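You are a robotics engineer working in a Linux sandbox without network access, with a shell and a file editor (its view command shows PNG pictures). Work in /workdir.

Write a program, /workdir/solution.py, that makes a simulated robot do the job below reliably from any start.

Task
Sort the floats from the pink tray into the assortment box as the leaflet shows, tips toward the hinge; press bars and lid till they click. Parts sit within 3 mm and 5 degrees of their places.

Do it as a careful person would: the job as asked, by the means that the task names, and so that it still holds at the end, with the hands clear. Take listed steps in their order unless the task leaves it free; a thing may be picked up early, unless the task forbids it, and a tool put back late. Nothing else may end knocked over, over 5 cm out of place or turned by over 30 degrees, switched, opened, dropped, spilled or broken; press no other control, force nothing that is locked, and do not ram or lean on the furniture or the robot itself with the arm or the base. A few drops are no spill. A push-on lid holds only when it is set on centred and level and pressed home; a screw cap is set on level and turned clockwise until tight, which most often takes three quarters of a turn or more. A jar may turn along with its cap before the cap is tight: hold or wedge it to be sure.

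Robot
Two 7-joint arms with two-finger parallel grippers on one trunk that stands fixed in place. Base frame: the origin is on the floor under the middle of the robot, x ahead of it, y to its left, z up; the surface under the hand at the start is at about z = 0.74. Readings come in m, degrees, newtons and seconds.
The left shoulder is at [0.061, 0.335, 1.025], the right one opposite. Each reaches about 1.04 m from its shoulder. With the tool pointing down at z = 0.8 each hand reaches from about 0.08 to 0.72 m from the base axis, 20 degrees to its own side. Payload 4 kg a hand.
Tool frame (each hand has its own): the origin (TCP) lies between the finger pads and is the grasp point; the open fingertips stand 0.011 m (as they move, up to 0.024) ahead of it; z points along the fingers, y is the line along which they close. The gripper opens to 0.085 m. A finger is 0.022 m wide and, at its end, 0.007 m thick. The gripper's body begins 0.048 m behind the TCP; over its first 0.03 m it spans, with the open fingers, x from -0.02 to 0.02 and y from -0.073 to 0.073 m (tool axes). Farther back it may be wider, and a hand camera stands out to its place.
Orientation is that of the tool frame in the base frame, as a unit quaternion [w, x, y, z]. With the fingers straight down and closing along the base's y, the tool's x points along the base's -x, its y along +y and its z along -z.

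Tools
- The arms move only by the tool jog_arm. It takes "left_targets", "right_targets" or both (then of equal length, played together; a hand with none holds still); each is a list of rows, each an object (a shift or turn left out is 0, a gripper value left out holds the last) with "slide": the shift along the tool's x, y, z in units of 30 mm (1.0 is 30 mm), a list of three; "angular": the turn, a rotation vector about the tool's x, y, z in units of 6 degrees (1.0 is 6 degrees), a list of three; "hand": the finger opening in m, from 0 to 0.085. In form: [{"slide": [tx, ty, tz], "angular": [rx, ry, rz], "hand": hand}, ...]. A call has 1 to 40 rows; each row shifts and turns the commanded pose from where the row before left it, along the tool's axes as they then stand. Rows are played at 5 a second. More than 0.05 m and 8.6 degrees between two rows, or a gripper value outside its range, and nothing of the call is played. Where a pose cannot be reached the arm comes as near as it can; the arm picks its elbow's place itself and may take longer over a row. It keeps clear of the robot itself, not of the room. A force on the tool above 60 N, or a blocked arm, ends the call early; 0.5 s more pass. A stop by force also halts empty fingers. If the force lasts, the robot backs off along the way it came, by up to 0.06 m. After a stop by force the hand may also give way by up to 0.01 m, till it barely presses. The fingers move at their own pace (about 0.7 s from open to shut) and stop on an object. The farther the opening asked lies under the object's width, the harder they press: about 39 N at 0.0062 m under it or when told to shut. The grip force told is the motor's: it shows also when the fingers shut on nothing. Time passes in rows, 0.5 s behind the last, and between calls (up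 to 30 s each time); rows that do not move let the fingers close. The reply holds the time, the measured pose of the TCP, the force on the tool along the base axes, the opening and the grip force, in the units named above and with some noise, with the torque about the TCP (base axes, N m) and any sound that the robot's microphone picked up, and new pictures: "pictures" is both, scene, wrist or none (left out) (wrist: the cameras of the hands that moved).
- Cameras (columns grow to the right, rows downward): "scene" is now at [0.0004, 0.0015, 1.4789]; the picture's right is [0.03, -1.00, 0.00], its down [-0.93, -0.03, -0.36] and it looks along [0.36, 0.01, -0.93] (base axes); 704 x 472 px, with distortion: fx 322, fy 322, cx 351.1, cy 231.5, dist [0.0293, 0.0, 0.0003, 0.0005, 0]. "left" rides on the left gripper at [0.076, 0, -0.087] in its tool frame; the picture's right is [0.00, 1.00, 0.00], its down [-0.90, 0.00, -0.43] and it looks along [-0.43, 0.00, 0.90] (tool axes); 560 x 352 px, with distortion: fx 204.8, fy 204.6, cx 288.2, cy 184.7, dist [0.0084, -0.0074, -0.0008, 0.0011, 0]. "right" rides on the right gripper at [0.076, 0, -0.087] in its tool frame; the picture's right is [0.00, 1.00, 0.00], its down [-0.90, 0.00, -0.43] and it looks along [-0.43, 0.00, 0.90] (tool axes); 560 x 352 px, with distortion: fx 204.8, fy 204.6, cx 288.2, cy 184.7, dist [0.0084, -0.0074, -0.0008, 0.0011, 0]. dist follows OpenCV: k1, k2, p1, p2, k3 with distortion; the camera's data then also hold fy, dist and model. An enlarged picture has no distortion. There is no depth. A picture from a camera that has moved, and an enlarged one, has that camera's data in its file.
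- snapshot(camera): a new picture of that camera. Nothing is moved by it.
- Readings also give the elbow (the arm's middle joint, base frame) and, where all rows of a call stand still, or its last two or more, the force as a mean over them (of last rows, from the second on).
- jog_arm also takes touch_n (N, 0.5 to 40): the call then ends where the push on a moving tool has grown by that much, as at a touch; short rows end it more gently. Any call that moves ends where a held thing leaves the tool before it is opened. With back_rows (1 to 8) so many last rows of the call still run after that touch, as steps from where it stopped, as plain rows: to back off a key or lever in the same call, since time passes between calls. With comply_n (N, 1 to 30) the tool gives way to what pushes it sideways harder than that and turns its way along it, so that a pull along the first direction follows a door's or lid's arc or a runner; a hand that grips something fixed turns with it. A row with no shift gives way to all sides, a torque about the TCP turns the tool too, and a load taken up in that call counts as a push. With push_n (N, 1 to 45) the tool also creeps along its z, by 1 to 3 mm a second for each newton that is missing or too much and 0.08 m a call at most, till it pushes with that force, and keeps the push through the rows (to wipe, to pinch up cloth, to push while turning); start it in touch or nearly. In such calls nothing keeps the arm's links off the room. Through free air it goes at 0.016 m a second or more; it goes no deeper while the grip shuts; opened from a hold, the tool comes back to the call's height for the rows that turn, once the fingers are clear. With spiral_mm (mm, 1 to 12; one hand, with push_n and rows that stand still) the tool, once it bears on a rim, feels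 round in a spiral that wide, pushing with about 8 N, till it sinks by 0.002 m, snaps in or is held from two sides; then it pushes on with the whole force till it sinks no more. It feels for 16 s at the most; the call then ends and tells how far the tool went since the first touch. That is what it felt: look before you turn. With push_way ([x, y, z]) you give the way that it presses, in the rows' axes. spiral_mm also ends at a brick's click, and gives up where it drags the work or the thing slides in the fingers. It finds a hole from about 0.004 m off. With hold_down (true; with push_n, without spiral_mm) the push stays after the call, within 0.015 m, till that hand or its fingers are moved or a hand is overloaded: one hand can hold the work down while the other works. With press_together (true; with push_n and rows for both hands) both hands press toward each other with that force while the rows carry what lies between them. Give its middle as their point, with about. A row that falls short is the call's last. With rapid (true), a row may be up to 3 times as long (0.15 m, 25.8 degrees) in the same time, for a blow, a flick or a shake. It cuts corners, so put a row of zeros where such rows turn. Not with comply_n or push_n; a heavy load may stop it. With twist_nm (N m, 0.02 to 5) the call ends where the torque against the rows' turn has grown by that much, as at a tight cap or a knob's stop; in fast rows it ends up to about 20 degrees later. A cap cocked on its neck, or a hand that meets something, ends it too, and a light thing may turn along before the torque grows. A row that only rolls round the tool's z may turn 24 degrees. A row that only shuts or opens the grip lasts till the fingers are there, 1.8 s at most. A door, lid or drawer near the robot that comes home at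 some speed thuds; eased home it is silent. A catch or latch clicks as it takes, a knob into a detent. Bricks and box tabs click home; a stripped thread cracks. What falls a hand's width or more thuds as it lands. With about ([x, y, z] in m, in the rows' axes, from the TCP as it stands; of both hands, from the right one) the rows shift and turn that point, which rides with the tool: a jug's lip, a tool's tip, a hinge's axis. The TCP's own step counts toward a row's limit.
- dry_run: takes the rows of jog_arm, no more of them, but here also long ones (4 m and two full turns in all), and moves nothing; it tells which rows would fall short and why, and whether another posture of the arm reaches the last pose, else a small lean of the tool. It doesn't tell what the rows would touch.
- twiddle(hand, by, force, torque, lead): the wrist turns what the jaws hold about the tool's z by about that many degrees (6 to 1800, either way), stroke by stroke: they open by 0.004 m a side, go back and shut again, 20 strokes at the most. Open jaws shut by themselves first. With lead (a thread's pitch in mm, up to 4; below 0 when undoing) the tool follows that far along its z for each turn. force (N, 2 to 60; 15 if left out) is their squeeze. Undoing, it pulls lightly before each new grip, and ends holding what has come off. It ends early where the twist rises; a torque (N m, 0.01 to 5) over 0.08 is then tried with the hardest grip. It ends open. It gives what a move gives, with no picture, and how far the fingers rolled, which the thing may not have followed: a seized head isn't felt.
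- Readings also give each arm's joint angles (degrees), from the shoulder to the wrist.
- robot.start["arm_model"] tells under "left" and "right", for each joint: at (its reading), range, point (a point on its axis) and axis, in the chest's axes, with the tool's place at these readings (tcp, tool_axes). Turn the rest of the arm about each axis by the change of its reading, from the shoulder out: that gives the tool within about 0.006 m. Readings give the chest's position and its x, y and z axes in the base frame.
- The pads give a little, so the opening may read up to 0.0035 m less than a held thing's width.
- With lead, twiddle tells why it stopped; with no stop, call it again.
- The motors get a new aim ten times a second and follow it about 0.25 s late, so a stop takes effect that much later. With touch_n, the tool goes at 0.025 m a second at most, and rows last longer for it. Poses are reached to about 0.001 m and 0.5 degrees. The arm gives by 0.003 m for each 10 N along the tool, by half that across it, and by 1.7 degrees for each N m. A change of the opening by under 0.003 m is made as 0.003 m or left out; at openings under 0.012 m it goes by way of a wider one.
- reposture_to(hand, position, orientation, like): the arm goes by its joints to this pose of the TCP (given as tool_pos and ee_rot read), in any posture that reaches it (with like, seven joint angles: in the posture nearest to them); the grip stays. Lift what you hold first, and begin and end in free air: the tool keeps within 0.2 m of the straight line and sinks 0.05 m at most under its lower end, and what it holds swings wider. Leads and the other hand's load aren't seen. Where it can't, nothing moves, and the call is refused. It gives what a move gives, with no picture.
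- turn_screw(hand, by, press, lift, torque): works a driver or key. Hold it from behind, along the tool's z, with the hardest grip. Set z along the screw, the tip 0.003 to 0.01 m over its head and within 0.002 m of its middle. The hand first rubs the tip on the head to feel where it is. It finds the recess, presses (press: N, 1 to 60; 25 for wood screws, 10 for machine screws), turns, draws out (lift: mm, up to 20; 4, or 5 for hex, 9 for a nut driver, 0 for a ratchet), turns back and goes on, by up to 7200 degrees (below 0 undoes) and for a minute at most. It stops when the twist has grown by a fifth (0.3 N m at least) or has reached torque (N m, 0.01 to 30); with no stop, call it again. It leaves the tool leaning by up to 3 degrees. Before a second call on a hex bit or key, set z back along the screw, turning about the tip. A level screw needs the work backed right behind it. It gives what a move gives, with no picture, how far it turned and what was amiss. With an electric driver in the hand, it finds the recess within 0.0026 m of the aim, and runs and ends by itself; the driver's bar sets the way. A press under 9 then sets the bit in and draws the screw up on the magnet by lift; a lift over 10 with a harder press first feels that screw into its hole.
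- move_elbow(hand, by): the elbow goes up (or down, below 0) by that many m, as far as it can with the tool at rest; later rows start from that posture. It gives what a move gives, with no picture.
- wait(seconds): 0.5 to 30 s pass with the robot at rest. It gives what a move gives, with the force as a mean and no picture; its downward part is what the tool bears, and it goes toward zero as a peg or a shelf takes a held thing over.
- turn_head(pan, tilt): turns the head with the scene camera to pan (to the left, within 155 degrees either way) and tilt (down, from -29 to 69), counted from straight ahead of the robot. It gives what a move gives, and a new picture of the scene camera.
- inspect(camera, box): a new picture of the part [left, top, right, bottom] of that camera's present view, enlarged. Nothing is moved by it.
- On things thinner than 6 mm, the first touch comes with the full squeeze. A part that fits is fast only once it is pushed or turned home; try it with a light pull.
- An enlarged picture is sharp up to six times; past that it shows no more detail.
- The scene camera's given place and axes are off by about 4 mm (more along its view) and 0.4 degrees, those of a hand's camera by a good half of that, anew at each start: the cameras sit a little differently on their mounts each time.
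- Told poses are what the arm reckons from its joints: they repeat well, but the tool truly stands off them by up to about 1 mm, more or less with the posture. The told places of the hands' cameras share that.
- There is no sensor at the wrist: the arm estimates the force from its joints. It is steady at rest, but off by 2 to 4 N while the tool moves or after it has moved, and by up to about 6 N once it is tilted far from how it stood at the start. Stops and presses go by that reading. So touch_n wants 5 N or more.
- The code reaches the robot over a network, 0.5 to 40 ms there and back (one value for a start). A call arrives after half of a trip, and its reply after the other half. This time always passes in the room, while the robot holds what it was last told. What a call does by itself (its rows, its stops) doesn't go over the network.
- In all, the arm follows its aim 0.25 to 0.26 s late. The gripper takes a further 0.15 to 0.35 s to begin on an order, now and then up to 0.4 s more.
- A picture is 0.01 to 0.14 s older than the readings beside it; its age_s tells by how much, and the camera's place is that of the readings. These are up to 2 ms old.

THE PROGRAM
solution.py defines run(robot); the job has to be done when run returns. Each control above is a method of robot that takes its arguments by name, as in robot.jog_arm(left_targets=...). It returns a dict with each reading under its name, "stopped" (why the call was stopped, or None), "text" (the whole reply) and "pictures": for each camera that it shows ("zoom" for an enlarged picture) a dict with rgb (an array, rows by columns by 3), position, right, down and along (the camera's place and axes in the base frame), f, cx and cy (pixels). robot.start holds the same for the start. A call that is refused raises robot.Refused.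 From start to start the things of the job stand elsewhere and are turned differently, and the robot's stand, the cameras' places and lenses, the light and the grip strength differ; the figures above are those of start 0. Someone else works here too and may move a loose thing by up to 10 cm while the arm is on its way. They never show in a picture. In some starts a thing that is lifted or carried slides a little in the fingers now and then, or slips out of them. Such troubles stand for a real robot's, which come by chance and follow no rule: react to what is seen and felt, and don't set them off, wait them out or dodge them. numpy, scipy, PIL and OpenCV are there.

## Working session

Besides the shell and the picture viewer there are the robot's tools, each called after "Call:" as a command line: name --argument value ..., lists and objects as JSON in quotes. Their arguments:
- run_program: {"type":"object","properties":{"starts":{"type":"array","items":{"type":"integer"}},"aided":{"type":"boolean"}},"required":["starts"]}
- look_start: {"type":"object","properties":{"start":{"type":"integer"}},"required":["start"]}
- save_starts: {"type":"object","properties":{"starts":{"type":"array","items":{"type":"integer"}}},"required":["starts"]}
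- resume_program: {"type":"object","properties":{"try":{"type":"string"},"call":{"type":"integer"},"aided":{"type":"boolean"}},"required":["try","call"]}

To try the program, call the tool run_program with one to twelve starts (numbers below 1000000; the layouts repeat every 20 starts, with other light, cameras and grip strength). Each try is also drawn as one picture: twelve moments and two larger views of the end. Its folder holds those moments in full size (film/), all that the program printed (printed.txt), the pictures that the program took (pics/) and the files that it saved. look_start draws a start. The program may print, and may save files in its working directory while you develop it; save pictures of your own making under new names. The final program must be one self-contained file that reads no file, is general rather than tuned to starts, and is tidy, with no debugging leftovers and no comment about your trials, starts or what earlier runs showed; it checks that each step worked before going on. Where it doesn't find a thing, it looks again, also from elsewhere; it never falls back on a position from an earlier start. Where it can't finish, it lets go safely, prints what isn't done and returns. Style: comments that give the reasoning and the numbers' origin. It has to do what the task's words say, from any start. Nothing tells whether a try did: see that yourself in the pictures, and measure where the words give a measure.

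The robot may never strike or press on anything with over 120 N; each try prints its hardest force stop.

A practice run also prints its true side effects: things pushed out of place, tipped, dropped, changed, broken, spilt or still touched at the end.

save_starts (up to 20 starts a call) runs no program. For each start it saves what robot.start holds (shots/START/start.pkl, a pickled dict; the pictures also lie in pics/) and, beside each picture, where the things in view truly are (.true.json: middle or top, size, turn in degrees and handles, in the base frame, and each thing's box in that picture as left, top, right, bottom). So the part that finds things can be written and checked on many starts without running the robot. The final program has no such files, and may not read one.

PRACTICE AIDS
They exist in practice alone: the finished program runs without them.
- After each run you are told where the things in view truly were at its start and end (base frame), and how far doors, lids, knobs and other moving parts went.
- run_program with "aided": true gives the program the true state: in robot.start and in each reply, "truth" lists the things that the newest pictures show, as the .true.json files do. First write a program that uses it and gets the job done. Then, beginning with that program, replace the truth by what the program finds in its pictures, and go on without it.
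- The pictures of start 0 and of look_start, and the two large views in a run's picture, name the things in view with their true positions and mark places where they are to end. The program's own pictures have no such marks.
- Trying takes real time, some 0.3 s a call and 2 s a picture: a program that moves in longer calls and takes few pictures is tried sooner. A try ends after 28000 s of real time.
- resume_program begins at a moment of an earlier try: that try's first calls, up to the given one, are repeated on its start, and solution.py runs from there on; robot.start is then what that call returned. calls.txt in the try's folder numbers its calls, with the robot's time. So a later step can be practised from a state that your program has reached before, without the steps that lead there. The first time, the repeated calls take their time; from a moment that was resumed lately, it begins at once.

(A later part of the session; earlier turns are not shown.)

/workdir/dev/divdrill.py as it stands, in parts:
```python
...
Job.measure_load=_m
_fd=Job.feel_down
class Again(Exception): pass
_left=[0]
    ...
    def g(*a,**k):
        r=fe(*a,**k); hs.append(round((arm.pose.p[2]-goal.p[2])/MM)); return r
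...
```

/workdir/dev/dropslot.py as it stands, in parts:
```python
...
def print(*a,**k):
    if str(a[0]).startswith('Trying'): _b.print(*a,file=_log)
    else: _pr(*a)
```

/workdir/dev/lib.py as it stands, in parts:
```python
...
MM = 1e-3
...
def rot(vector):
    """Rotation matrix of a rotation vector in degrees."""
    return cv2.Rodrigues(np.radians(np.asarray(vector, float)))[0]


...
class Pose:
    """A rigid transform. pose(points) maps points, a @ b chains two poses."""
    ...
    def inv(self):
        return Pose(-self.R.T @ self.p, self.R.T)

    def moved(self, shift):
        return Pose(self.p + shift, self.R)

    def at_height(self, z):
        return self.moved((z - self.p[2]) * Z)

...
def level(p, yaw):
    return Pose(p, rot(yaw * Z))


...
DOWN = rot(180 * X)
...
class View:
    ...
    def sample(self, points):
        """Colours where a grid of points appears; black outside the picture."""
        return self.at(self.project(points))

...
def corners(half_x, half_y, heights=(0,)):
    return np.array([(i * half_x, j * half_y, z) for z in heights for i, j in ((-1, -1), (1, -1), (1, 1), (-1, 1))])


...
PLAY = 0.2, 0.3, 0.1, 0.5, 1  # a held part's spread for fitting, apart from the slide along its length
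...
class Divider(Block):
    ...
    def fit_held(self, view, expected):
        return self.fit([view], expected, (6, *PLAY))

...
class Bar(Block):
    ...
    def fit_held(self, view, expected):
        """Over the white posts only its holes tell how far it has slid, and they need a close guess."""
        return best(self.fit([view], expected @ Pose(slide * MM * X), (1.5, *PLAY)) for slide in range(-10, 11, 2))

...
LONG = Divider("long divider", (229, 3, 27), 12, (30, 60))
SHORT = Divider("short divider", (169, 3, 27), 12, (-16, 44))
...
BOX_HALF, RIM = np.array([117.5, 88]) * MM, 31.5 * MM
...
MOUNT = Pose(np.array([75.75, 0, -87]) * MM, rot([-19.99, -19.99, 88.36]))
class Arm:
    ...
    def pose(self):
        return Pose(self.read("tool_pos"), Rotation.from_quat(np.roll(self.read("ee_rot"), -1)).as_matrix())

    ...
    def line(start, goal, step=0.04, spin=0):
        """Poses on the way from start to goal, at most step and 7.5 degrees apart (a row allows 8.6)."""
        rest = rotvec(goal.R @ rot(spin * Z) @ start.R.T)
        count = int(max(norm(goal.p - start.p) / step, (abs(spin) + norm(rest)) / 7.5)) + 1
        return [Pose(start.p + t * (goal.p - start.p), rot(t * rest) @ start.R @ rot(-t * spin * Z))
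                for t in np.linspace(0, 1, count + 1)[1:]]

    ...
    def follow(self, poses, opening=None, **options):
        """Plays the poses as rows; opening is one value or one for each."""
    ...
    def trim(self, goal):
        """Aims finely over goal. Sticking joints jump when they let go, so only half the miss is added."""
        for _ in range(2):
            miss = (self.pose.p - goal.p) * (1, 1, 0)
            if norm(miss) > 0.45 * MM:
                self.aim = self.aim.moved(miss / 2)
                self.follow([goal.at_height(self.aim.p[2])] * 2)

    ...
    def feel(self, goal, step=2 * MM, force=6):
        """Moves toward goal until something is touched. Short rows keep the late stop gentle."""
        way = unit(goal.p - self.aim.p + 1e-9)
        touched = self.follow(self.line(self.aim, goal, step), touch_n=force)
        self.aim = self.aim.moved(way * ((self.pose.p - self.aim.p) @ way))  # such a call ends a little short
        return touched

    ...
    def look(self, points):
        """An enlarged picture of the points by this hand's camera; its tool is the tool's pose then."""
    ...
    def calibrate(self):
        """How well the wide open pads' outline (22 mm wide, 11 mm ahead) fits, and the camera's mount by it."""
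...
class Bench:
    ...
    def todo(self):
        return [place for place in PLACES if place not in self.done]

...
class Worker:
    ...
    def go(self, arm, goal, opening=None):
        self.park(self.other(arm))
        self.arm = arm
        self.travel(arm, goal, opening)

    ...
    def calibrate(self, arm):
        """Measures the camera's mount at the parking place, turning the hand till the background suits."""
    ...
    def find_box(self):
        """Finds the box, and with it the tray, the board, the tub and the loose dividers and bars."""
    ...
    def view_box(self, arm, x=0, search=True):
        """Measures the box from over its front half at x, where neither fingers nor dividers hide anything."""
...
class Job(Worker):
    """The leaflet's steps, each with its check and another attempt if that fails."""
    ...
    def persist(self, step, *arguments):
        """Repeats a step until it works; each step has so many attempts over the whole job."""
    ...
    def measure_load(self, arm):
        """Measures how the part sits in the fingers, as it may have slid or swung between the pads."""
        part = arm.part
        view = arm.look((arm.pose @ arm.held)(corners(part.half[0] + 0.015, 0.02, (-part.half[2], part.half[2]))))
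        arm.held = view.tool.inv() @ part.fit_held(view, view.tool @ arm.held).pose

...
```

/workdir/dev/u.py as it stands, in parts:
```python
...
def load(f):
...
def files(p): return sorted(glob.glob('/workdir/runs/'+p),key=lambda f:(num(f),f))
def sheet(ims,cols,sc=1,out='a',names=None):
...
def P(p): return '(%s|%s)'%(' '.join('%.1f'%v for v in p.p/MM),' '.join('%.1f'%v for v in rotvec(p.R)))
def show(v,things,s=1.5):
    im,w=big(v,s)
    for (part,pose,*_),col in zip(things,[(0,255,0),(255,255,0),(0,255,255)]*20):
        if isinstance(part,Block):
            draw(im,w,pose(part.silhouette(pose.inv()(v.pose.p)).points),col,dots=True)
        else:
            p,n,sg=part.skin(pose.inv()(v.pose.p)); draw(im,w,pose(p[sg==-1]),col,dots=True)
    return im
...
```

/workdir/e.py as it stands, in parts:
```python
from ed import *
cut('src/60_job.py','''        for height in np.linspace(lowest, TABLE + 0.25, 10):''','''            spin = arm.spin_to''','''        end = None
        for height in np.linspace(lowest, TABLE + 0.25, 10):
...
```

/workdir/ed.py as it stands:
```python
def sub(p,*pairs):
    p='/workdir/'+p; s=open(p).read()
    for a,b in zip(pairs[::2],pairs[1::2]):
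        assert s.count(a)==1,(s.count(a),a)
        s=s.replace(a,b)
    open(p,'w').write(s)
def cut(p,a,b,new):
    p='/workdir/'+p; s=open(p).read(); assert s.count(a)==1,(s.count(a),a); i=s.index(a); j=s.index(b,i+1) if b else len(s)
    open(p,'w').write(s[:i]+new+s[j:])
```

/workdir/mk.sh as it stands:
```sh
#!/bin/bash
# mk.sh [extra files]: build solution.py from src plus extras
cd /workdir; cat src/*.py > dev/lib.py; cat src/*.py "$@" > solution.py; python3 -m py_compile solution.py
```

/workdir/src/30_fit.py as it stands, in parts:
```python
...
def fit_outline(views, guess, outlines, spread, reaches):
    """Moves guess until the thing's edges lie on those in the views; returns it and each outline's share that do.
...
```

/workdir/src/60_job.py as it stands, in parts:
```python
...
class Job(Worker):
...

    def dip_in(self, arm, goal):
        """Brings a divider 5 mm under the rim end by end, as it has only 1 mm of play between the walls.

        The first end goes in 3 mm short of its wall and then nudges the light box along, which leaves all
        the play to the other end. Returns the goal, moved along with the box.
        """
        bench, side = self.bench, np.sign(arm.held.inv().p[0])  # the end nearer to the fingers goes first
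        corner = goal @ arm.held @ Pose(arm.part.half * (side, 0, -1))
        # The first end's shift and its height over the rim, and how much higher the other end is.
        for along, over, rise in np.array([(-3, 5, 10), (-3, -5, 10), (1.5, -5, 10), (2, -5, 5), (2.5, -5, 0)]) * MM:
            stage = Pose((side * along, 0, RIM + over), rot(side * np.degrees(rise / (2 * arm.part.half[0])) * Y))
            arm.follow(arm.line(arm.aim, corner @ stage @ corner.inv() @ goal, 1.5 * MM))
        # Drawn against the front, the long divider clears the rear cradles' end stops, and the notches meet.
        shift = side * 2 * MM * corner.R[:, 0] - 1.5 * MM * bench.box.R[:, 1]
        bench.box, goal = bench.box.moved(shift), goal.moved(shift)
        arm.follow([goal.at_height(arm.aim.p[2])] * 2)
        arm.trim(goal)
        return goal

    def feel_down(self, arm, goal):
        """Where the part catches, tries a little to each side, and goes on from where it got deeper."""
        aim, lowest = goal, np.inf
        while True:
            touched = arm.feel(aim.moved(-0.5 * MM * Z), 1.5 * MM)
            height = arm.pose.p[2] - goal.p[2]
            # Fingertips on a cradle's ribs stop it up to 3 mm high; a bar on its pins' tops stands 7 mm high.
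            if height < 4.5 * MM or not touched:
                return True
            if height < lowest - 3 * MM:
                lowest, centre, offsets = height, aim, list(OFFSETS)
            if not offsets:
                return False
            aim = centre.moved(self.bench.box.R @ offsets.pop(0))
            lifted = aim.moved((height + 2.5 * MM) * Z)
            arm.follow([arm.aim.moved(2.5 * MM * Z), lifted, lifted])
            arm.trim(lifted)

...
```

Call:
run_program --starts '[249,252,256,242,255,254]'

```text
start 249: the program ran to its end; ended at 313 s after 214 calls; force stops 0; side effects: none; picture: runs/057_start249/film.png
truly, at the start (base frame, m): assortment box middle [0.477, 0.037, 0.757], turned -87.0 degrees; big wooden float middle [0.614, 0.231, 0.751], turned -8.0 degrees; big wooden float middle [0.616, 0.341, 0.751], turned 12.0 degrees; big wooden float middle [0.441, 0.234, 0.751], turned -170.0 degrees; big pink float middle [0.614, 0.286, 0.75], turned 169.0 degrees; big pink float middle [0.617, 0.396, 0.75], turned -8.0 degrees; big pink float middle [0.443, 0.289, 0.75], turned 6.0 degrees; big lime float middle [0.531, 0.397, 0.751], turned 176.0 degrees; big lime float middle [0.444, 0.344, 0.751], turned 177.0 degrees; big lime float middle [0.444, 0.399, 0.751], turned -17.0 degrees; big orange float middle [0.528, 0.342, 0.753], turned -4.0 degrees; big orange float middle [0.526, 0.233, 0.753], turned -14.0 degrees; big orange float middle [0.527, 0.287, 0.753], turned 13.0 degrees; long divider middle [0.521, -0.14, 0.761], turned 0.0 degrees; short divider middle [0.521, -0.18, 0.761], turned 0.0 degrees; keeper bar middle [0.493, -0.371, 0.746], turned 108.0 degrees
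truly, at the end (base frame, m): assortment box middle [0.469, 0.022, 0.757], turned -87.0 degrees; big wooden float middle [0.614, 0.231, 0.751], turned -8.0 degrees; big wooden float middle [0.616, 0.341, 0.751], turned 12.0 degrees; big wooden float middle [0.441, 0.234, 0.751], turned -170.0 degrees; big pink float middle [0.614, 0.286, 0.75], turned 169.0 degrees; big pink float middle [0.617, 0.396, 0.75], turned -8.0 degrees; big pink float middle [0.443, 0.289, 0.75], turned 6.0 degrees; big lime float middle [0.531, 0.397, 0.751], turned 176.0 degrees; big lime float middle [0.444, 0.344, 0.751], turned 177.0 degrees; big lime float middle [0.444, 0.399, 0.751], turned -17.0 degrees; big orange float middle [0.528, 0.342, 0.753], turned -4.0 degrees; big orange float middle [0.526, 0.233, 0.753], turned -14.0 degrees; big orange float middle [0.527, 0.287, 0.753], turned 13.0 degrees; long divider middle [0.47, 0.022, 0.756], turned 93.0 degrees; short divider middle [0.469, 0.022, 0.756], turned 3.0 degrees; keeper bar middle [0.493, -0.371, 0.746], turned 108.0 degrees
l+1.5 [2] l+0.0 [2] l+1.5 [1] l-1.5 [10,1] l-1.5 [1] s-1.5 [0] s-1.5 [27,26,27,0] s+0.0 [0] s-1.5 [0] s+1.5 [0]

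start 252: the program ran to its end; ended at 539 s after 394 calls; force stops 0; side effects: none; picture: runs/057_start252/film.png
truly, at the start (base frame, m): assortment box middle [0.453, -0.001, 0.757], turned -88.0 degrees; big wooden float middle [0.573, 0.183, 0.751], turned -7.0 degrees; big wooden float middle [0.573, 0.293, 0.751], turned 13.0 degrees; big wooden float middle [0.4, 0.183, 0.751], turned -169.0 degrees; big pink float middle [0.573, 0.238, 0.75], turned 170.0 degrees; big pink float middle [0.573, 0.348, 0.75], turned -7.0 degrees; big pink float middle [0.401, 0.238, 0.75], turned 7.0 degrees; big lime float middle [0.488, 0.348, 0.751], turned 177.0 degrees; big lime float middle [0.402, 0.293, 0.751], turned 178.0 degrees; big lime float middle [0.4, 0.348, 0.751], turned -16.0 degrees; big orange float middle [0.485, 0.293, 0.753], turned -3.0 degrees; big orange float middle [0.485, 0.183, 0.753], turned -13.0 degrees; big orange float middle [0.485, 0.237, 0.753], turned 14.0 degrees; long divider middle [0.472, -0.195, 0.761], turned 0.0 degrees; short divider middle [0.472, -0.235, 0.761], turned 0.0 degrees; keeper bar middle [0.459, -0.415, 0.746], turned -163.0 degrees
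truly, at the end (base frame, m): assortment box middle [0.446, -0.008, 0.757], turned -89.0 degrees; big wooden float middle [0.573, 0.183, 0.751], turned -7.0 degrees; big wooden float middle [0.573, 0.293, 0.751], turned 13.0 degrees; big wooden float middle [0.4, 0.183, 0.751], turned -169.0 degrees; big pink float middle [0.573, 0.238, 0.75], turned 170.0 degrees; big pink float middle [0.573, 0.348, 0.75], turned -7.0 degrees; big pink float middle [0.401, 0.238, 0.75], turned 7.0 degrees; big lime float middle [0.488, 0.348, 0.751], turned 177.0 degrees; big lime float middle [0.402, 0.293, 0.751], turned 178.0 degrees; big lime float middle [0.4, 0.348, 0.751], turned -16.0 degrees; big orange float middle [0.485, 0.293, 0.753], turned -3.0 degrees; big orange float middle [0.485, 0.183, 0.753], turned -13.0 degrees; big orange float middle [0.485, 0.237, 0.753], turned 14.0 degrees; long divider middle [0.447, -0.008, 0.756], turned -89.0 degrees; short divider middle [0.446, -0.008, 0.756], turned 1.0 degrees; keeper bar middle [0.459, -0.415, 0.746], turned -163.0 degrees
Trying again: the short divider does not go down into its place.
l+0.0 [8,2] l-1.5 [7,1] l+1.5 [1] l+0.0 [1] l-1.5 [0] s-1.5 [25,25,25,25,23,25,25,23,22,22,21,21,19,15,14,13,12,11,12,11,12,12,11,12,12,12,12,11,12] [11,11,11,11,11,11,11,10,9,8,8,7,7,6,6,6,6,6,5,5,4] s+0.0 [27,27,13,12,13,13,0] s+1.5 [0] s+1.5 [0] s-1.5 [0] s+0.0 [13,0]

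start 256: the program ran to its end; ended at 312 s after 216 calls; force stops 0; side effects: none; picture: runs/057_start256/film.png
truly, at the start (base frame, m): assortment box middle [0.43, 0.029, 0.757], turned -83.0 degrees; big wooden float middle [0.573, 0.232, 0.751], turned -7.0 degrees; big wooden float middle [0.573, 0.343, 0.751], turned 13.0 degrees; big wooden float middle [0.401, 0.232, 0.751], turned -169.0 degrees; big pink float middle [0.573, 0.288, 0.75], turned 170.0 degrees; big pink float middle [0.573, 0.397, 0.75], turned -7.0 degrees; big pink float middle [0.401, 0.288, 0.75], turned 7.0 degrees; big lime float middle [0.488, 0.397, 0.751], turned 177.0 degrees; big lime float middle [0.402, 0.342, 0.751], turned 178.0 degrees; big lime float middle [0.4, 0.398, 0.751], turned -16.0 degrees; big orange float middle [0.501, 0.339, 0.753], turned -106.0 degrees; big orange float middle [0.485, 0.233, 0.753], turned -13.0 degrees; big orange float middle [0.485, 0.287, 0.753], turned 14.0 degrees; long divider middle [0.472, -0.145, 0.761], turned 0.0 degrees; short divider middle [0.472, -0.185, 0.761], turned 0.0 degrees; keeper bar middle [0.449, -0.35, 0.746], turned -169.0 degrees
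truly, at the end (base frame, m): assortment box middle [0.424, 0.019, 0.757], turned -86.0 degrees; big wooden float middle [0.573, 0.232, 0.751], turned -7.0 degrees; big wooden float middle [0.573, 0.343, 0.751], turned 13.0 degrees; big wooden float middle [0.401, 0.232, 0.751], turned -169.0 degrees; big pink float middle [0.573, 0.288, 0.75], turned 170.0 degrees; big pink float middle [0.573, 0.397, 0.75], turned -7.0 degrees; big pink float middle [0.401, 0.288, 0.75], turned 7.0 degrees; big lime float middle [0.488, 0.397, 0.751], turned 177.0 degrees; big lime float middle [0.402, 0.342, 0.751], turned 178.0 degrees; big lime float middle [0.4, 0.398, 0.751], turned -16.0 degrees; big orange float middle [0.501, 0.339, 0.753], turned -106.0 degrees; big orange float middle [0.485, 0.233, 0.753], turned -13.0 degrees; big orange float middle [0.485, 0.287, 0.753], turned 14.0 degrees; long divider middle [0.424, 0.019, 0.756], turned 94.0 degrees; short divider middle [0.424, 0.019, 0.756], turned 4.0 degrees; keeper bar middle [0.449, -0.35, 0.746], turned -169.0 degrees
l+0.0 [0] l+1.5 [0] l+1.5 [0] l+0.0 [0] l-1.5 [8,9,8,9,9,0] s+1.5 [13,0] s+1.5 [1] s+0.0 [0] s-1.5 [0] s-1.5 [0]

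start 242: the program ran to its end; ended at 303 s after 204 calls; force stops 0; side effects: none; picture: runs/057_start242/film.png
truly, at the start (base frame, m): assortment box middle [0.472, 0.11, 0.757], turned 9.0 degrees; big wooden float middle [0.573, 0.282, 0.751], turned -7.0 degrees; big wooden float middle [0.573, 0.393, 0.751], turned 13.0 degrees; big wooden float middle [0.401, 0.282, 0.751], turned -169.0 degrees; big pink float middle [0.573, 0.338, 0.75], turned 170.0 degrees; big pink float middle [0.573, 0.447, 0.75], turned -7.0 degrees; big pink float middle [0.401, 0.338, 0.75], turned 7.0 degrees; big lime float middle [0.488, 0.447, 0.751], turned 177.0 degrees; big lime float middle [0.402, 0.392, 0.751], turned 178.0 degrees; big lime float middle [0.4, 0.448, 0.751], turned -16.0 degrees; big orange float middle [0.485, 0.393, 0.753], turned -3.0 degrees; big orange float middle [0.485, 0.283, 0.753], turned -13.0 degrees; big orange float middle [0.485, 0.337, 0.753], turned 14.0 degrees; long divider middle [0.472, -0.095, 0.761], turned 0.0 degrees; short divider middle [0.472, -0.135, 0.761], turned 0.0 degrees; keeper bar middle [0.417, -0.394, 0.746], turned 83.0 degrees
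truly, at the end (base frame, m): assortment box middle [0.484, 0.111, 0.757], turned 7.0 degrees; big wooden float middle [0.573, 0.282, 0.751], turned -7.0 degrees; big wooden float middle [0.573, 0.393, 0.751], turned 13.0 degrees; big wooden float middle [0.401, 0.282, 0.751], turned -169.0 degrees; big pink float middle [0.573, 0.338, 0.75], turned 170.0 degrees; big pink float middle [0.573, 0.447, 0.75], turned -7.0 degrees; big pink float middle [0.401, 0.338, 0.75], turned 7.0 degrees; big lime float middle [0.488, 0.447, 0.751], turned 177.0 degrees; big lime float middle [0.402, 0.392, 0.751], turned 178.0 degrees; big lime float middle [0.4, 0.448, 0.751], turned -16.0 degrees; big orange float middle [0.485, 0.393, 0.753], turned -3.0 degrees; big orange float middle [0.485, 0.283, 0.753], turned -13.0 degrees; big orange float middle [0.485, 0.337, 0.753], turned 14.0 degrees; long divider middle [0.484, 0.112, 0.756], turned -173.0 degrees; short divider middle [0.484, 0.112, 0.756], turned 97.0 degrees; keeper bar middle [0.35, -0.248, 0.754], turned -42.0 degrees
l+0.0 [2] l+0.0 [1] l-1.5 [1] l+0.0 [1] l+0.0 [1] s+1.5 [2] s+1.5 [1] s+0.0 [1] s+1.5 [2] s+0.0 [2]

start 255: the program ran to its end; ended at 329 s after 221 calls; force stops 0; side effects: none; picture: runs/057_start255/film.png
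truly, at the start (base frame, m): assortment box middle [0.536, -0.013, 0.757], turned -17.0 degrees; big wooden float middle [0.623, 0.182, 0.751], turned -7.0 degrees; big wooden float middle [0.623, 0.293, 0.751], turned 13.0 degrees; big wooden float middle [0.451, 0.182, 0.751], turned -169.0 degrees; big pink float middle [0.623, 0.238, 0.75], turned 170.0 degrees; big pink float middle [0.623, 0.347, 0.75], turned -7.0 degrees; big pink float middle [0.451, 0.238, 0.75], turned 7.0 degrees; big lime float middle [0.538, 0.347, 0.751], turned 177.0 degrees; big lime float middle [0.452, 0.292, 0.751], turned 178.0 degrees; big lime float middle [0.45, 0.348, 0.751], turned -16.0 degrees; big orange float middle [0.504, 0.286, 0.753], turned 85.0 degrees; big orange float middle [0.535, 0.183, 0.753], turned -13.0 degrees; big orange float middle [0.535, 0.237, 0.753], turned 14.0 degrees; long divider middle [0.522, -0.195, 0.761], turned 0.0 degrees; short divider middle [0.522, -0.235, 0.761], turned 0.0 degrees; keeper bar middle [0.528, -0.392, 0.75], turned -161.0 degrees
truly, at the end (base frame, m): assortment box middle [0.543, -0.018, 0.757], turned -18.0 degrees; big wooden float middle [0.623, 0.182, 0.751], turned -7.0 degrees; big wooden float middle [0.623, 0.293, 0.751], turned 13.0 degrees; big wooden float middle [0.451, 0.182, 0.751], turned -169.0 degrees; big pink float middle [0.623, 0.238, 0.75], turned 170.0 degrees; big pink float middle [0.623, 0.347, 0.75], turned -7.0 degrees; big pink float middle [0.451, 0.238, 0.75], turned 7.0 degrees; big lime float middle [0.538, 0.347, 0.751], turned 177.0 degrees; big lime float middle [0.452, 0.292, 0.751], turned 178.0 degrees; big lime float middle [0.45, 0.348, 0.751], turned -16.0 degrees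; big orange float middle [0.504, 0.286, 0.753], turned 85.0 degrees; big orange float middle [0.535, 0.183, 0.753], turned -13.0 degrees; big orange float middle [0.535, 0.237, 0.753], turned 14.0 degrees; long divider middle [0.543, -0.018, 0.756], turned 162.0 degrees; short divider middle [0.543, -0.018, 0.756], turned 72.0 degrees; keeper bar middle [0.528, -0.393, 0.75], turned -161.0 degrees
l+0.0 [1] l+1.5 [1] l+1.5 [1] l-1.5 [1] l-1.5 [1] s+1.5 [13,13,13,13,13,13,13,0] s+0.0 [0] s+0.0 [0] s+0.0 [0] s+0.0 [0]

start 254: the program ran to its end; ended at 464 s after 330 calls; force stops 0; side effects: none; picture: runs/057_start254/film.png
truly, at the start (base frame, m): assortment box middle [0.331, 0.045, 0.757], turned -89.0 degrees; big wooden float middle [0.473, 0.232, 0.751], turned -7.0 degrees; big wooden float middle [0.473, 0.343, 0.751], turned 13.0 degrees; big wooden float middle [0.301, 0.232, 0.751], turned -169.0 degrees; big pink float middle [0.473, 0.288, 0.75], turned 170.0 degrees; big pink float middle [0.473, 0.397, 0.75], turned -7.0 degrees; big pink float middle [0.301, 0.288, 0.75], turned 7.0 degrees; big lime float middle [0.388, 0.397, 0.751], turned 177.0 degrees; big lime float middle [0.302, 0.342, 0.751], turned 178.0 degrees; big lime float middle [0.3, 0.398, 0.751], turned -16.0 degrees; big orange float middle [0.385, 0.343, 0.753], turned -3.0 degrees; big orange float middle [0.385, 0.233, 0.753], turned -13.0 degrees; big orange float middle [0.385, 0.287, 0.753], turned 14.0 degrees; long divider middle [0.372, -0.145, 0.761], turned 0.0 degrees; short divider middle [0.372, -0.185, 0.761], turned 0.0 degrees; keeper bar middle [0.261, -0.353, 0.746], turned 161.0 degrees
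truly, at the end (base frame, m): assortment box middle [0.327, 0.051, 0.757], turned -90.0 degrees; big wooden float middle [0.473, 0.232, 0.751], turned -7.0 degrees; big wooden float middle [0.473, 0.343, 0.751], turned 13.0 degrees; big wooden float middle [0.301, 0.232, 0.751], turned -169.0 degrees; big pink float middle [0.473, 0.288, 0.75], turned 170.0 degrees; big pink float middle [0.473, 0.397, 0.75], turned -7.0 degrees; big pink float middle [0.301, 0.288, 0.75], turned 7.0 degrees; big lime float middle [0.388, 0.397, 0.751], turned 177.0 degrees; big lime float middle [0.302, 0.342, 0.751], turned 178.0 degrees; big lime float middle [0.3, 0.398, 0.751], turned -16.0 degrees; big orange float middle [0.385, 0.343, 0.753], turned -3.0 degrees; big orange float middle [0.385, 0.233, 0.753], turned -13.0 degrees; big orange float middle [0.385, 0.287, 0.753], turned 14.0 degrees; long divider middle [0.327, 0.051, 0.756], turned -90.0 degrees; short divider middle [0.328, 0.051, 0.756], turned 0.0 degrees; keeper bar middle [0.261, -0.353, 0.746], turned 161.0 degrees
Trying again: the short divider does not go down into its place.
l+0.0 [0] l+1.5 [1] l+0.0 [0] l+0.0 [0] l-1.5 [0] s-1.5 [13,13,13,13,13,13,12,13,13,13,13,13,12] [16,16,11,11,11,11,11,10,10,10,10,10,9,9,9] s-1.5 [13,13,13,12,13,13,1] s-1.5 [0] s-1.5 [0] s+0.0 [1] s-1.5 [0]
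```

```bash
cd /workdir && cat > dev/geo.py <<'EOF'


def run(robot):
    self=Job(robot); b=self.bench; arm=self.right
    for a in self.arms: self.calibrate(a)
    self.find_box()
    def over(x,y,z,yaw):
        spot=b.box@level((x,y,z),yaw)
        self.go(arm,spot@Pose((-MOUNT.p[0],0,0.066-z),DOWN),0.03)
        arm.look(spot(corners(.008,.012)))
    def tour():
        over(0.113,0,.01,0); over(0.089,0,.01,0); over(0,-.083,.01,-90)
    tour()
    for n in (0,1): self.persist(self.install,b.todo[0])
    self.view_box(arm)
    over(0.113,0,.027,0); over(0,-.083,.027,-90); over(0,0,.027,-90); over(-0.113,0,.027,180); over(0,.083,.027,90)
EOF
./mk.sh dev/hook.py dev/geo.py
```

```text
(no output)
```

Call:
run_program --starts '[256]' --aided true

```text
start 256: the program ran to its end; ended at 175 s after 100 calls; force stops 0; side effects: none; picture: runs/058_start256/film.png
truly, at the start (base frame, m): assortment box middle [0.43, 0.029, 0.757], turned -83.0 degrees; big wooden float middle [0.573, 0.232, 0.751], turned -7.0 degrees; big wooden float middle [0.573, 0.343, 0.751], turned 13.0 degrees; big wooden float middle [0.401, 0.232, 0.751], turned -169.0 degrees; big pink float middle [0.573, 0.288, 0.75], turned 170.0 degrees; big pink float middle [0.573, 0.397, 0.75], turned -7.0 degrees; big pink float middle [0.401, 0.288, 0.75], turned 7.0 degrees; big lime float middle [0.488, 0.397, 0.751], turned 177.0 degrees; big lime float middle [0.402, 0.342, 0.751], turned 178.0 degrees; big lime float middle [0.4, 0.398, 0.751], turned -16.0 degrees; big orange float middle [0.501, 0.339, 0.753], turned -106.0 degrees; big orange float middle [0.485, 0.233, 0.753], turned -13.0 degrees; big orange float middle [0.485, 0.287, 0.753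], turned 14.0 degrees; long divider middle [0.472, -0.145, 0.761], turned 0.0 degrees; short divider middle [0.472, -0.185, 0.761], turned 0.0 degrees; keeper bar middle [0.449, -0.35, 0.746], turned -169.0 degrees
truly, at the end (base frame, m): assortment box middle [0.431, 0.026, 0.757], turned -84.0 degrees; big wooden float middle [0.573, 0.232, 0.751], turned -7.0 degrees; big wooden float middle [0.573, 0.343, 0.751], turned 13.0 degrees; big wooden float middle [0.401, 0.232, 0.751], turned -169.0 degrees; big pink float middle [0.573, 0.288, 0.75], turned 170.0 degrees; big pink float middle [0.573, 0.397, 0.75], turned -7.0 degrees; big pink float middle [0.401, 0.288, 0.75], turned 7.0 degrees; big lime float middle [0.488, 0.397, 0.751], turned 177.0 degrees; big lime float middle [0.402, 0.342, 0.751], turned 178.0 degrees; big lime float middle [0.4, 0.398, 0.751], turned -16.0 degrees; big orange float middle [0.501, 0.339, 0.753], turned -106.0 degrees; big orange float middle [0.485, 0.233, 0.753], turned -13.0 degrees; big orange float middle [0.485, 0.287, 0.753], turned 14.0 degrees; long divider middle [0.431, 0.026, 0.756], turned 96.0 degrees; short divider middle [0.431, 0.026, 0.756], turned 6.0 degrees; keeper bar middle [0.449, -0.35, 0.746], turned -169.0 degrees
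```

```bash
cd /workdir/dev && python3 - <<'EOF'
from u import *
fs=files('058_start256/v*_over.pkl')
spots=[(.113,0,.012),(.089,0,.009),(0,-.083,.012),(.113,0,.027),(0,-.083,.027),(0,0,.027),(-.113,0,.027),(0,.083,.027)]
ims=[]
for f,s in zip(fs,spots):
    v=load(f); g=np.arange(-160,160)/20*MM
    im=v.sample(v.box(np.array(s)+np.stack(np.broadcast_arrays(g[None],-g[:,None],0),-1))).clip(0,255).astype(np.uint8).copy()
    for k in range(0,320,20):
        n=14 if k==160 else 6; im[:n,k]=(255,0,0); im[k,:n]=(255,0,0); im[-n:,k]=(255,0,0); im[k,-n:]=(255,0,0)
    ims.append(im)
sheet(ims,4,1,names=[str(s[:2]) for s in spots])
EOF
```

```text
(no output)
```

View /workdir/pics/a.png

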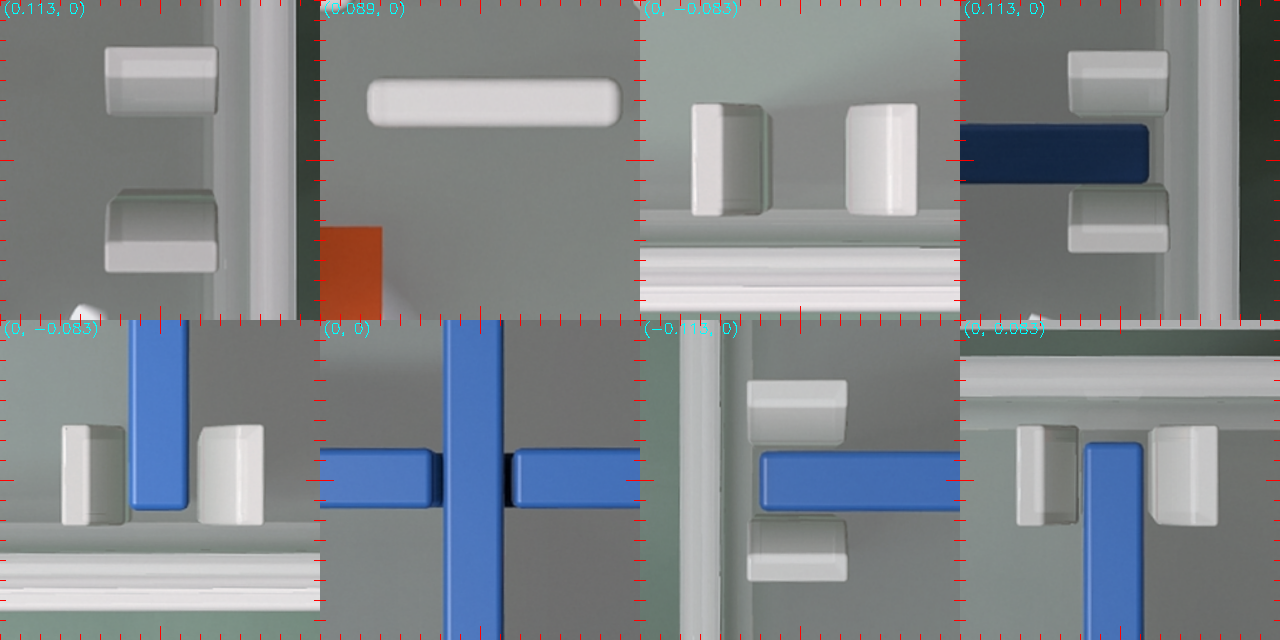

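```bash
cd /workdir && for f in runs/057_start*/log.txt runs/055_start*/log.txt; do echo -n "${f:5:12} "; grep "^  load" $f | sed 's/  load (\([^ ]*\) [^ ]* \([^|]*\)|[^ ]* [^ ]* \([^)]*\)) change (\([^ ]*\) .*/\1(\4)/' | tr '\n' ' '; echo; done; cd dev; python3 - <<'EOF'
from u import *
ims=[];names=[]
for run in ('054_start252','055_start252','055_start254','055_start256'):
    f=files(run+'/v*measure_load.pkl')[1]; v=load(f); exp=v.tool@v.held
    t=SHORT.fit_held(v,exp); print(run,P(exp.inv()@t.pose),t.score)
    for measure,whole in SHORT.styles:
        p,sh=fit_outline([v],exp,partial(SHORT.outlines,measure,whole),(6,*PLAY),(12,6,3,1.5,.8)); print('   ',whole,P(exp.inv()@p),sh)
    im=show(v,[(SHORT,t.pose)],2); c=im.shape[1]//2; ims.append(im[:,c-150:c+150]); names.append(run)
sheet(ims,4,1,names=names)
EOF
sed -n '/^def fit_outline/,/^def [a-z]*/p' ../src/30_fit.py
```

```text
057_start242 -30.7(0.2) -30.9(-0.2) -30.8(0.1) -30.8(1.5) -31.0(-0.2) 14.7(0.0) 14.7(-1.5) 14.8(-1.4) 14.8(0.0) 14.8(-1.5) 
057_start249 -29.8(-0.4) -30.0(-1.7) -29.7(0.3) -30.1(-1.9) -30.2(1.4) 15.6(0.3) 15.6(1.5) 15.6(1.5) 15.6(0.0) 15.6(1.5) 
057_start252 -30.9(-0.1) -30.9(-0.0) -30.7(1.6) -30.8(-1.6) -30.6(0.2) 12.8(-2.3) 15.4(-0.6) 16.5(1.1) 16.5(-1.5) 15.6(-2.5) 16.1(2.0) 
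057_start254 -29.9(0.2) -29.8(0.0) -29.9(-1.6) -29.8(0.1) -29.8(-0.0) 14.5(-0.1) 16.2(0.1) 16.2(1.5) 16.2(1.5) 16.2(1.5) 16.2(0.1) 
057_start255 -29.5(0.2) -29.6(-0.1) -29.6(-1.4) -29.6(-1.6) -29.5(1.7) 15.1(-0.2) 15.1(-1.5) 15.1(-0.0) 15.1(0.0) 15.1(0.0) 
057_start256 -29.8(-0.2) -29.8(-0.0) -30.1(-1.7) -29.8(-1.2) -29.2(0.6) 14.5(0.0) 14.5(-1.4) 14.5(-1.5) 14.5(-0.0) 14.5(1.5) 
055_start242 -29.9(-0.3) 15.0(0.1) 
055_start249 -29.7(0.1) 15.8(-0.0) 
055_start252 -30.5(-0.1) 14.8(-0.0) 
055_start254 -29.8(0.2) 15.0(0.1) 
055_start255 -30.1(0.2) 16.6(-0.0) 
055_start256 -29.6(-0.0) 17.1(0.3) 
054_start252 (-1.6 -0.0 -0.0|0.0 0.1 0.1) 0.75
    True (-1.6 0.1 -0.0|-0.0 0.0 0.0) [0.67 0.5 ]
    False (-1.6 -0.0 -0.0|0.0 0.1 0.1) [0.83 0.5 ]
055_start252 (-0.0 -0.0 0.1|0.0 0.4 0.1) 0.8645833333333334
    True (-0.6 0.0 0.0|-0.0 -0.1 0.1) [0.62 0.5 ]
    False (-0.0 -0.0 0.1|0.0 0.4 0.1) [0.88 0.83]
055_start254 (0.1 -0.0 0.1|0.0 0.5 -0.1) 0.875
    True (0.1 -0.0 0.2|0.0 0.4 -0.1) [0.62 1.  ]
    False (0.1 -0.0 0.1|0.0 0.5 -0.1) [0.83 1.  ]
055_start256 (0.3 -0.1 0.1|0.0 0.7 -0.0) 0.828125
    True (0.4 -0.0 0.3|0.0 0.6 -0.0) [0.71 1.  ]
    False (0.3 -0.1 0.1|0.0 0.7 -0.0) [0.77 1.  ]
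def fit_outline(views, guess, outlines, spread, reaches):
    """Moves guess until the thing's edges lie on those in the views; returns it and each outline's share that do.

    outlines(eye, reach) gives (outline, measure) pairs for a camera at eye in the thing's frame. spread
    tells how far guess may be off (mm and degrees, in its own axes). Hidden edges drop out as outliers.
    """
    spread, change = np.array(spread, float), np.zeros(6)
    for reach in reaches:
        pose, matches = nudged(guess, change * spread), []
        for view in views:
            pairs = outlines(pose.inv()(view.pose.p), reach)
            found = [find_edges(view, pose, outline, measure, reach * MM) for outline, measure in pairs]
            good, pixels, across = map(np.concatenate, zip(*found))
            # Matches count in full up to a fifth of the reach, and always up to 0.4 pixels.
            scale = max(0.4, 0.2 * reach * MM * view.focal[0] / norm(pose.p - view.pose.p))
            points = np.concatenate([outline.points for outline, _ in pairs])
            groups = np.concatenate([[k] * len(outline.points) for k, (outline, _) in enumerate(pairs)])
            matches.append((view, points, pixels, across * good[:, None] / scale, good, groups))

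        def misses(trial):
            moved = nudged(guess, trial * spread)
            return np.concatenate([((v.project(moved(p)) - q) * n).sum(1) for v, p, q, n, *_ in matches])

        for leniency in (3, 2, 1.5, 1, 1, 1, 1):
            miss = misses(change)
            slope = np.array([(misses(change + 1e-3 * e) - miss) / 1e-3 for e in np.eye(6)])
            weighted = slope / (1 + (miss / leniency) ** 2) ** 1.5
            change -= np.linalg.solve(weighted @ slope.T + np.eye(6), weighted @ miss + change)
    good, groups = (np.concatenate([match[k] for match in matches]) for k in (-2, -1))
    fitting = good & (np.abs(misses(change)) < 2)
    shares = np.array([fitting[groups == k].sum() / max(1, np.sum(groups == k)) for k in range(len(pairs))])
    return nudged(guess, change * spread), shares


# Measures for find_edges, scaled so that a fall of 1 stands clear of the pictures' grain.
def colourfulness(rgb):
```

View /workdir/pics/a.png

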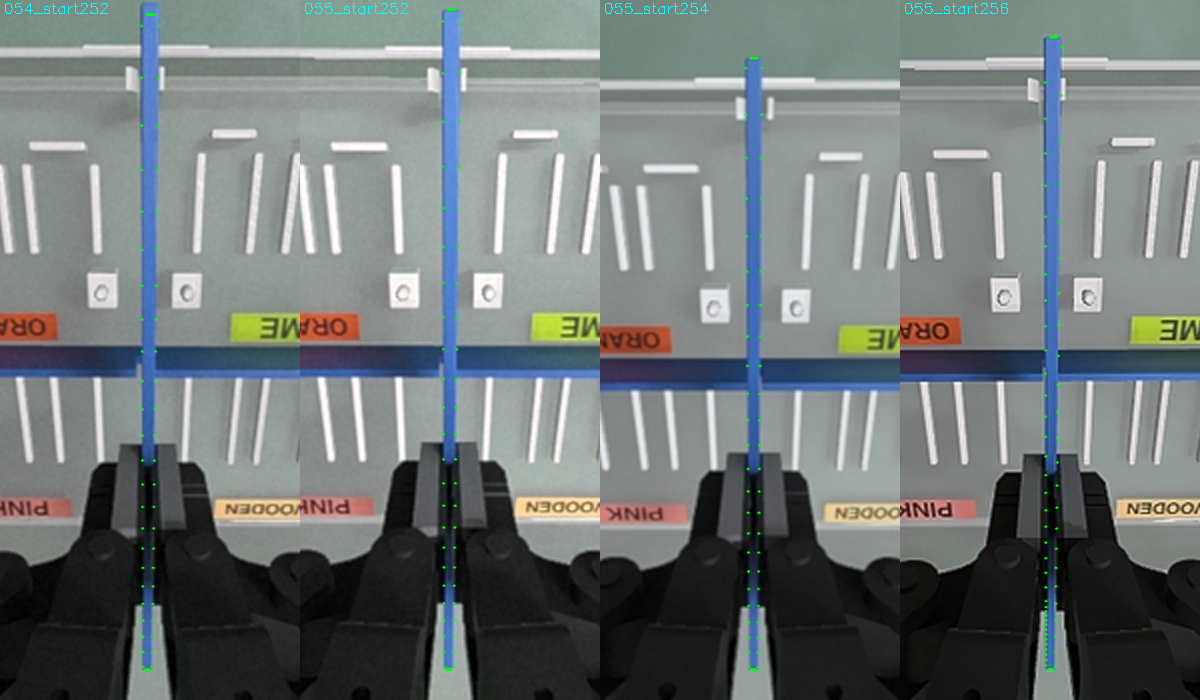

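```bash
cd /workdir && python3 - <<'EOF'
from ed import *
cut('src/60_job.py','    def dip_in(self','    def feel_down(self','''    def dip_in(self, arm, goal):
        """Starts a divider into its slots end by end, as it has only 1 mm of play between the walls.

        The first end goes under the rim well short of its wall and then nudges the light box along, which
        leaves all the play to the other end. Returns the goal, moved along with the box.
        """
        bench, side = self.bench, np.sign(arm.held.inv().p[0])  # the end nearer to the fingers goes first
        corner, rear = goal @ arm.held @ Pose(arm.part.half * (side, 0, -1)), bench.box.R[:, 1]
        # The first end's shift and its height over the rim, and how much higher the other end is.
        for along, over, rise in np.array([(-4, 5, 10), (-4, -5, 10), (2, -5, 10), (3, -5, 5), (3, -5, 0)]) * MM:
            stage = Pose((side * along, 0, RIM + over), rot(side * np.degrees(rise / (2 * arm.part.half[0])) * Y))
            arm.follow(arm.line(arm.aim, corner @ stage @ corner.inv() @ goal, 1.5 * MM))
        # The rear cradles' end stops stand flush with the long divider's slots, so it keeps to the front.
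        shift = side * 2.5 * MM * corner.R[:, 0] - 1.5 * MM * (arm.part is LONG) * rear
        bench.box, goal = bench.box.moved(shift), goal.moved(shift)
        arm.follow([goal.at_height(arm.aim.p[2])] * 2)
        arm.trim(goal)
        if arm.feel(goal.moved(4 * MM * Z), 1.5 * MM):
            # Rubbed to and fro under a light push, it drops off the end stops, or in where the notches meet.
            arm.follow([arm.aim.moved(2 * MM * np.sin(phase) * rear - MM * Z) for phase in np.arange(17) * np.pi / 8])
        return goal

''')
sub('dev/divdrill.py','''_fd=Job.feel_down
''','''_di=Job.dip_in
def _d(self,arm,goal):
    fe=arm.feel
    def g(*a,**k):
        r=fe(*a,**k)
        if r: _out.append('rub%d'%round((arm.pose.p[2]-goal.p[2])/MM))
        return r
    arm.feel=g
    try: return _di(self,arm,goal)
    finally: del arm.feel
Job.dip_in=_d
_fd=Job.feel_down
''')
EOF
./mk.sh dev/hook.py dev/divdrill.py
```

```text
(no output)
```

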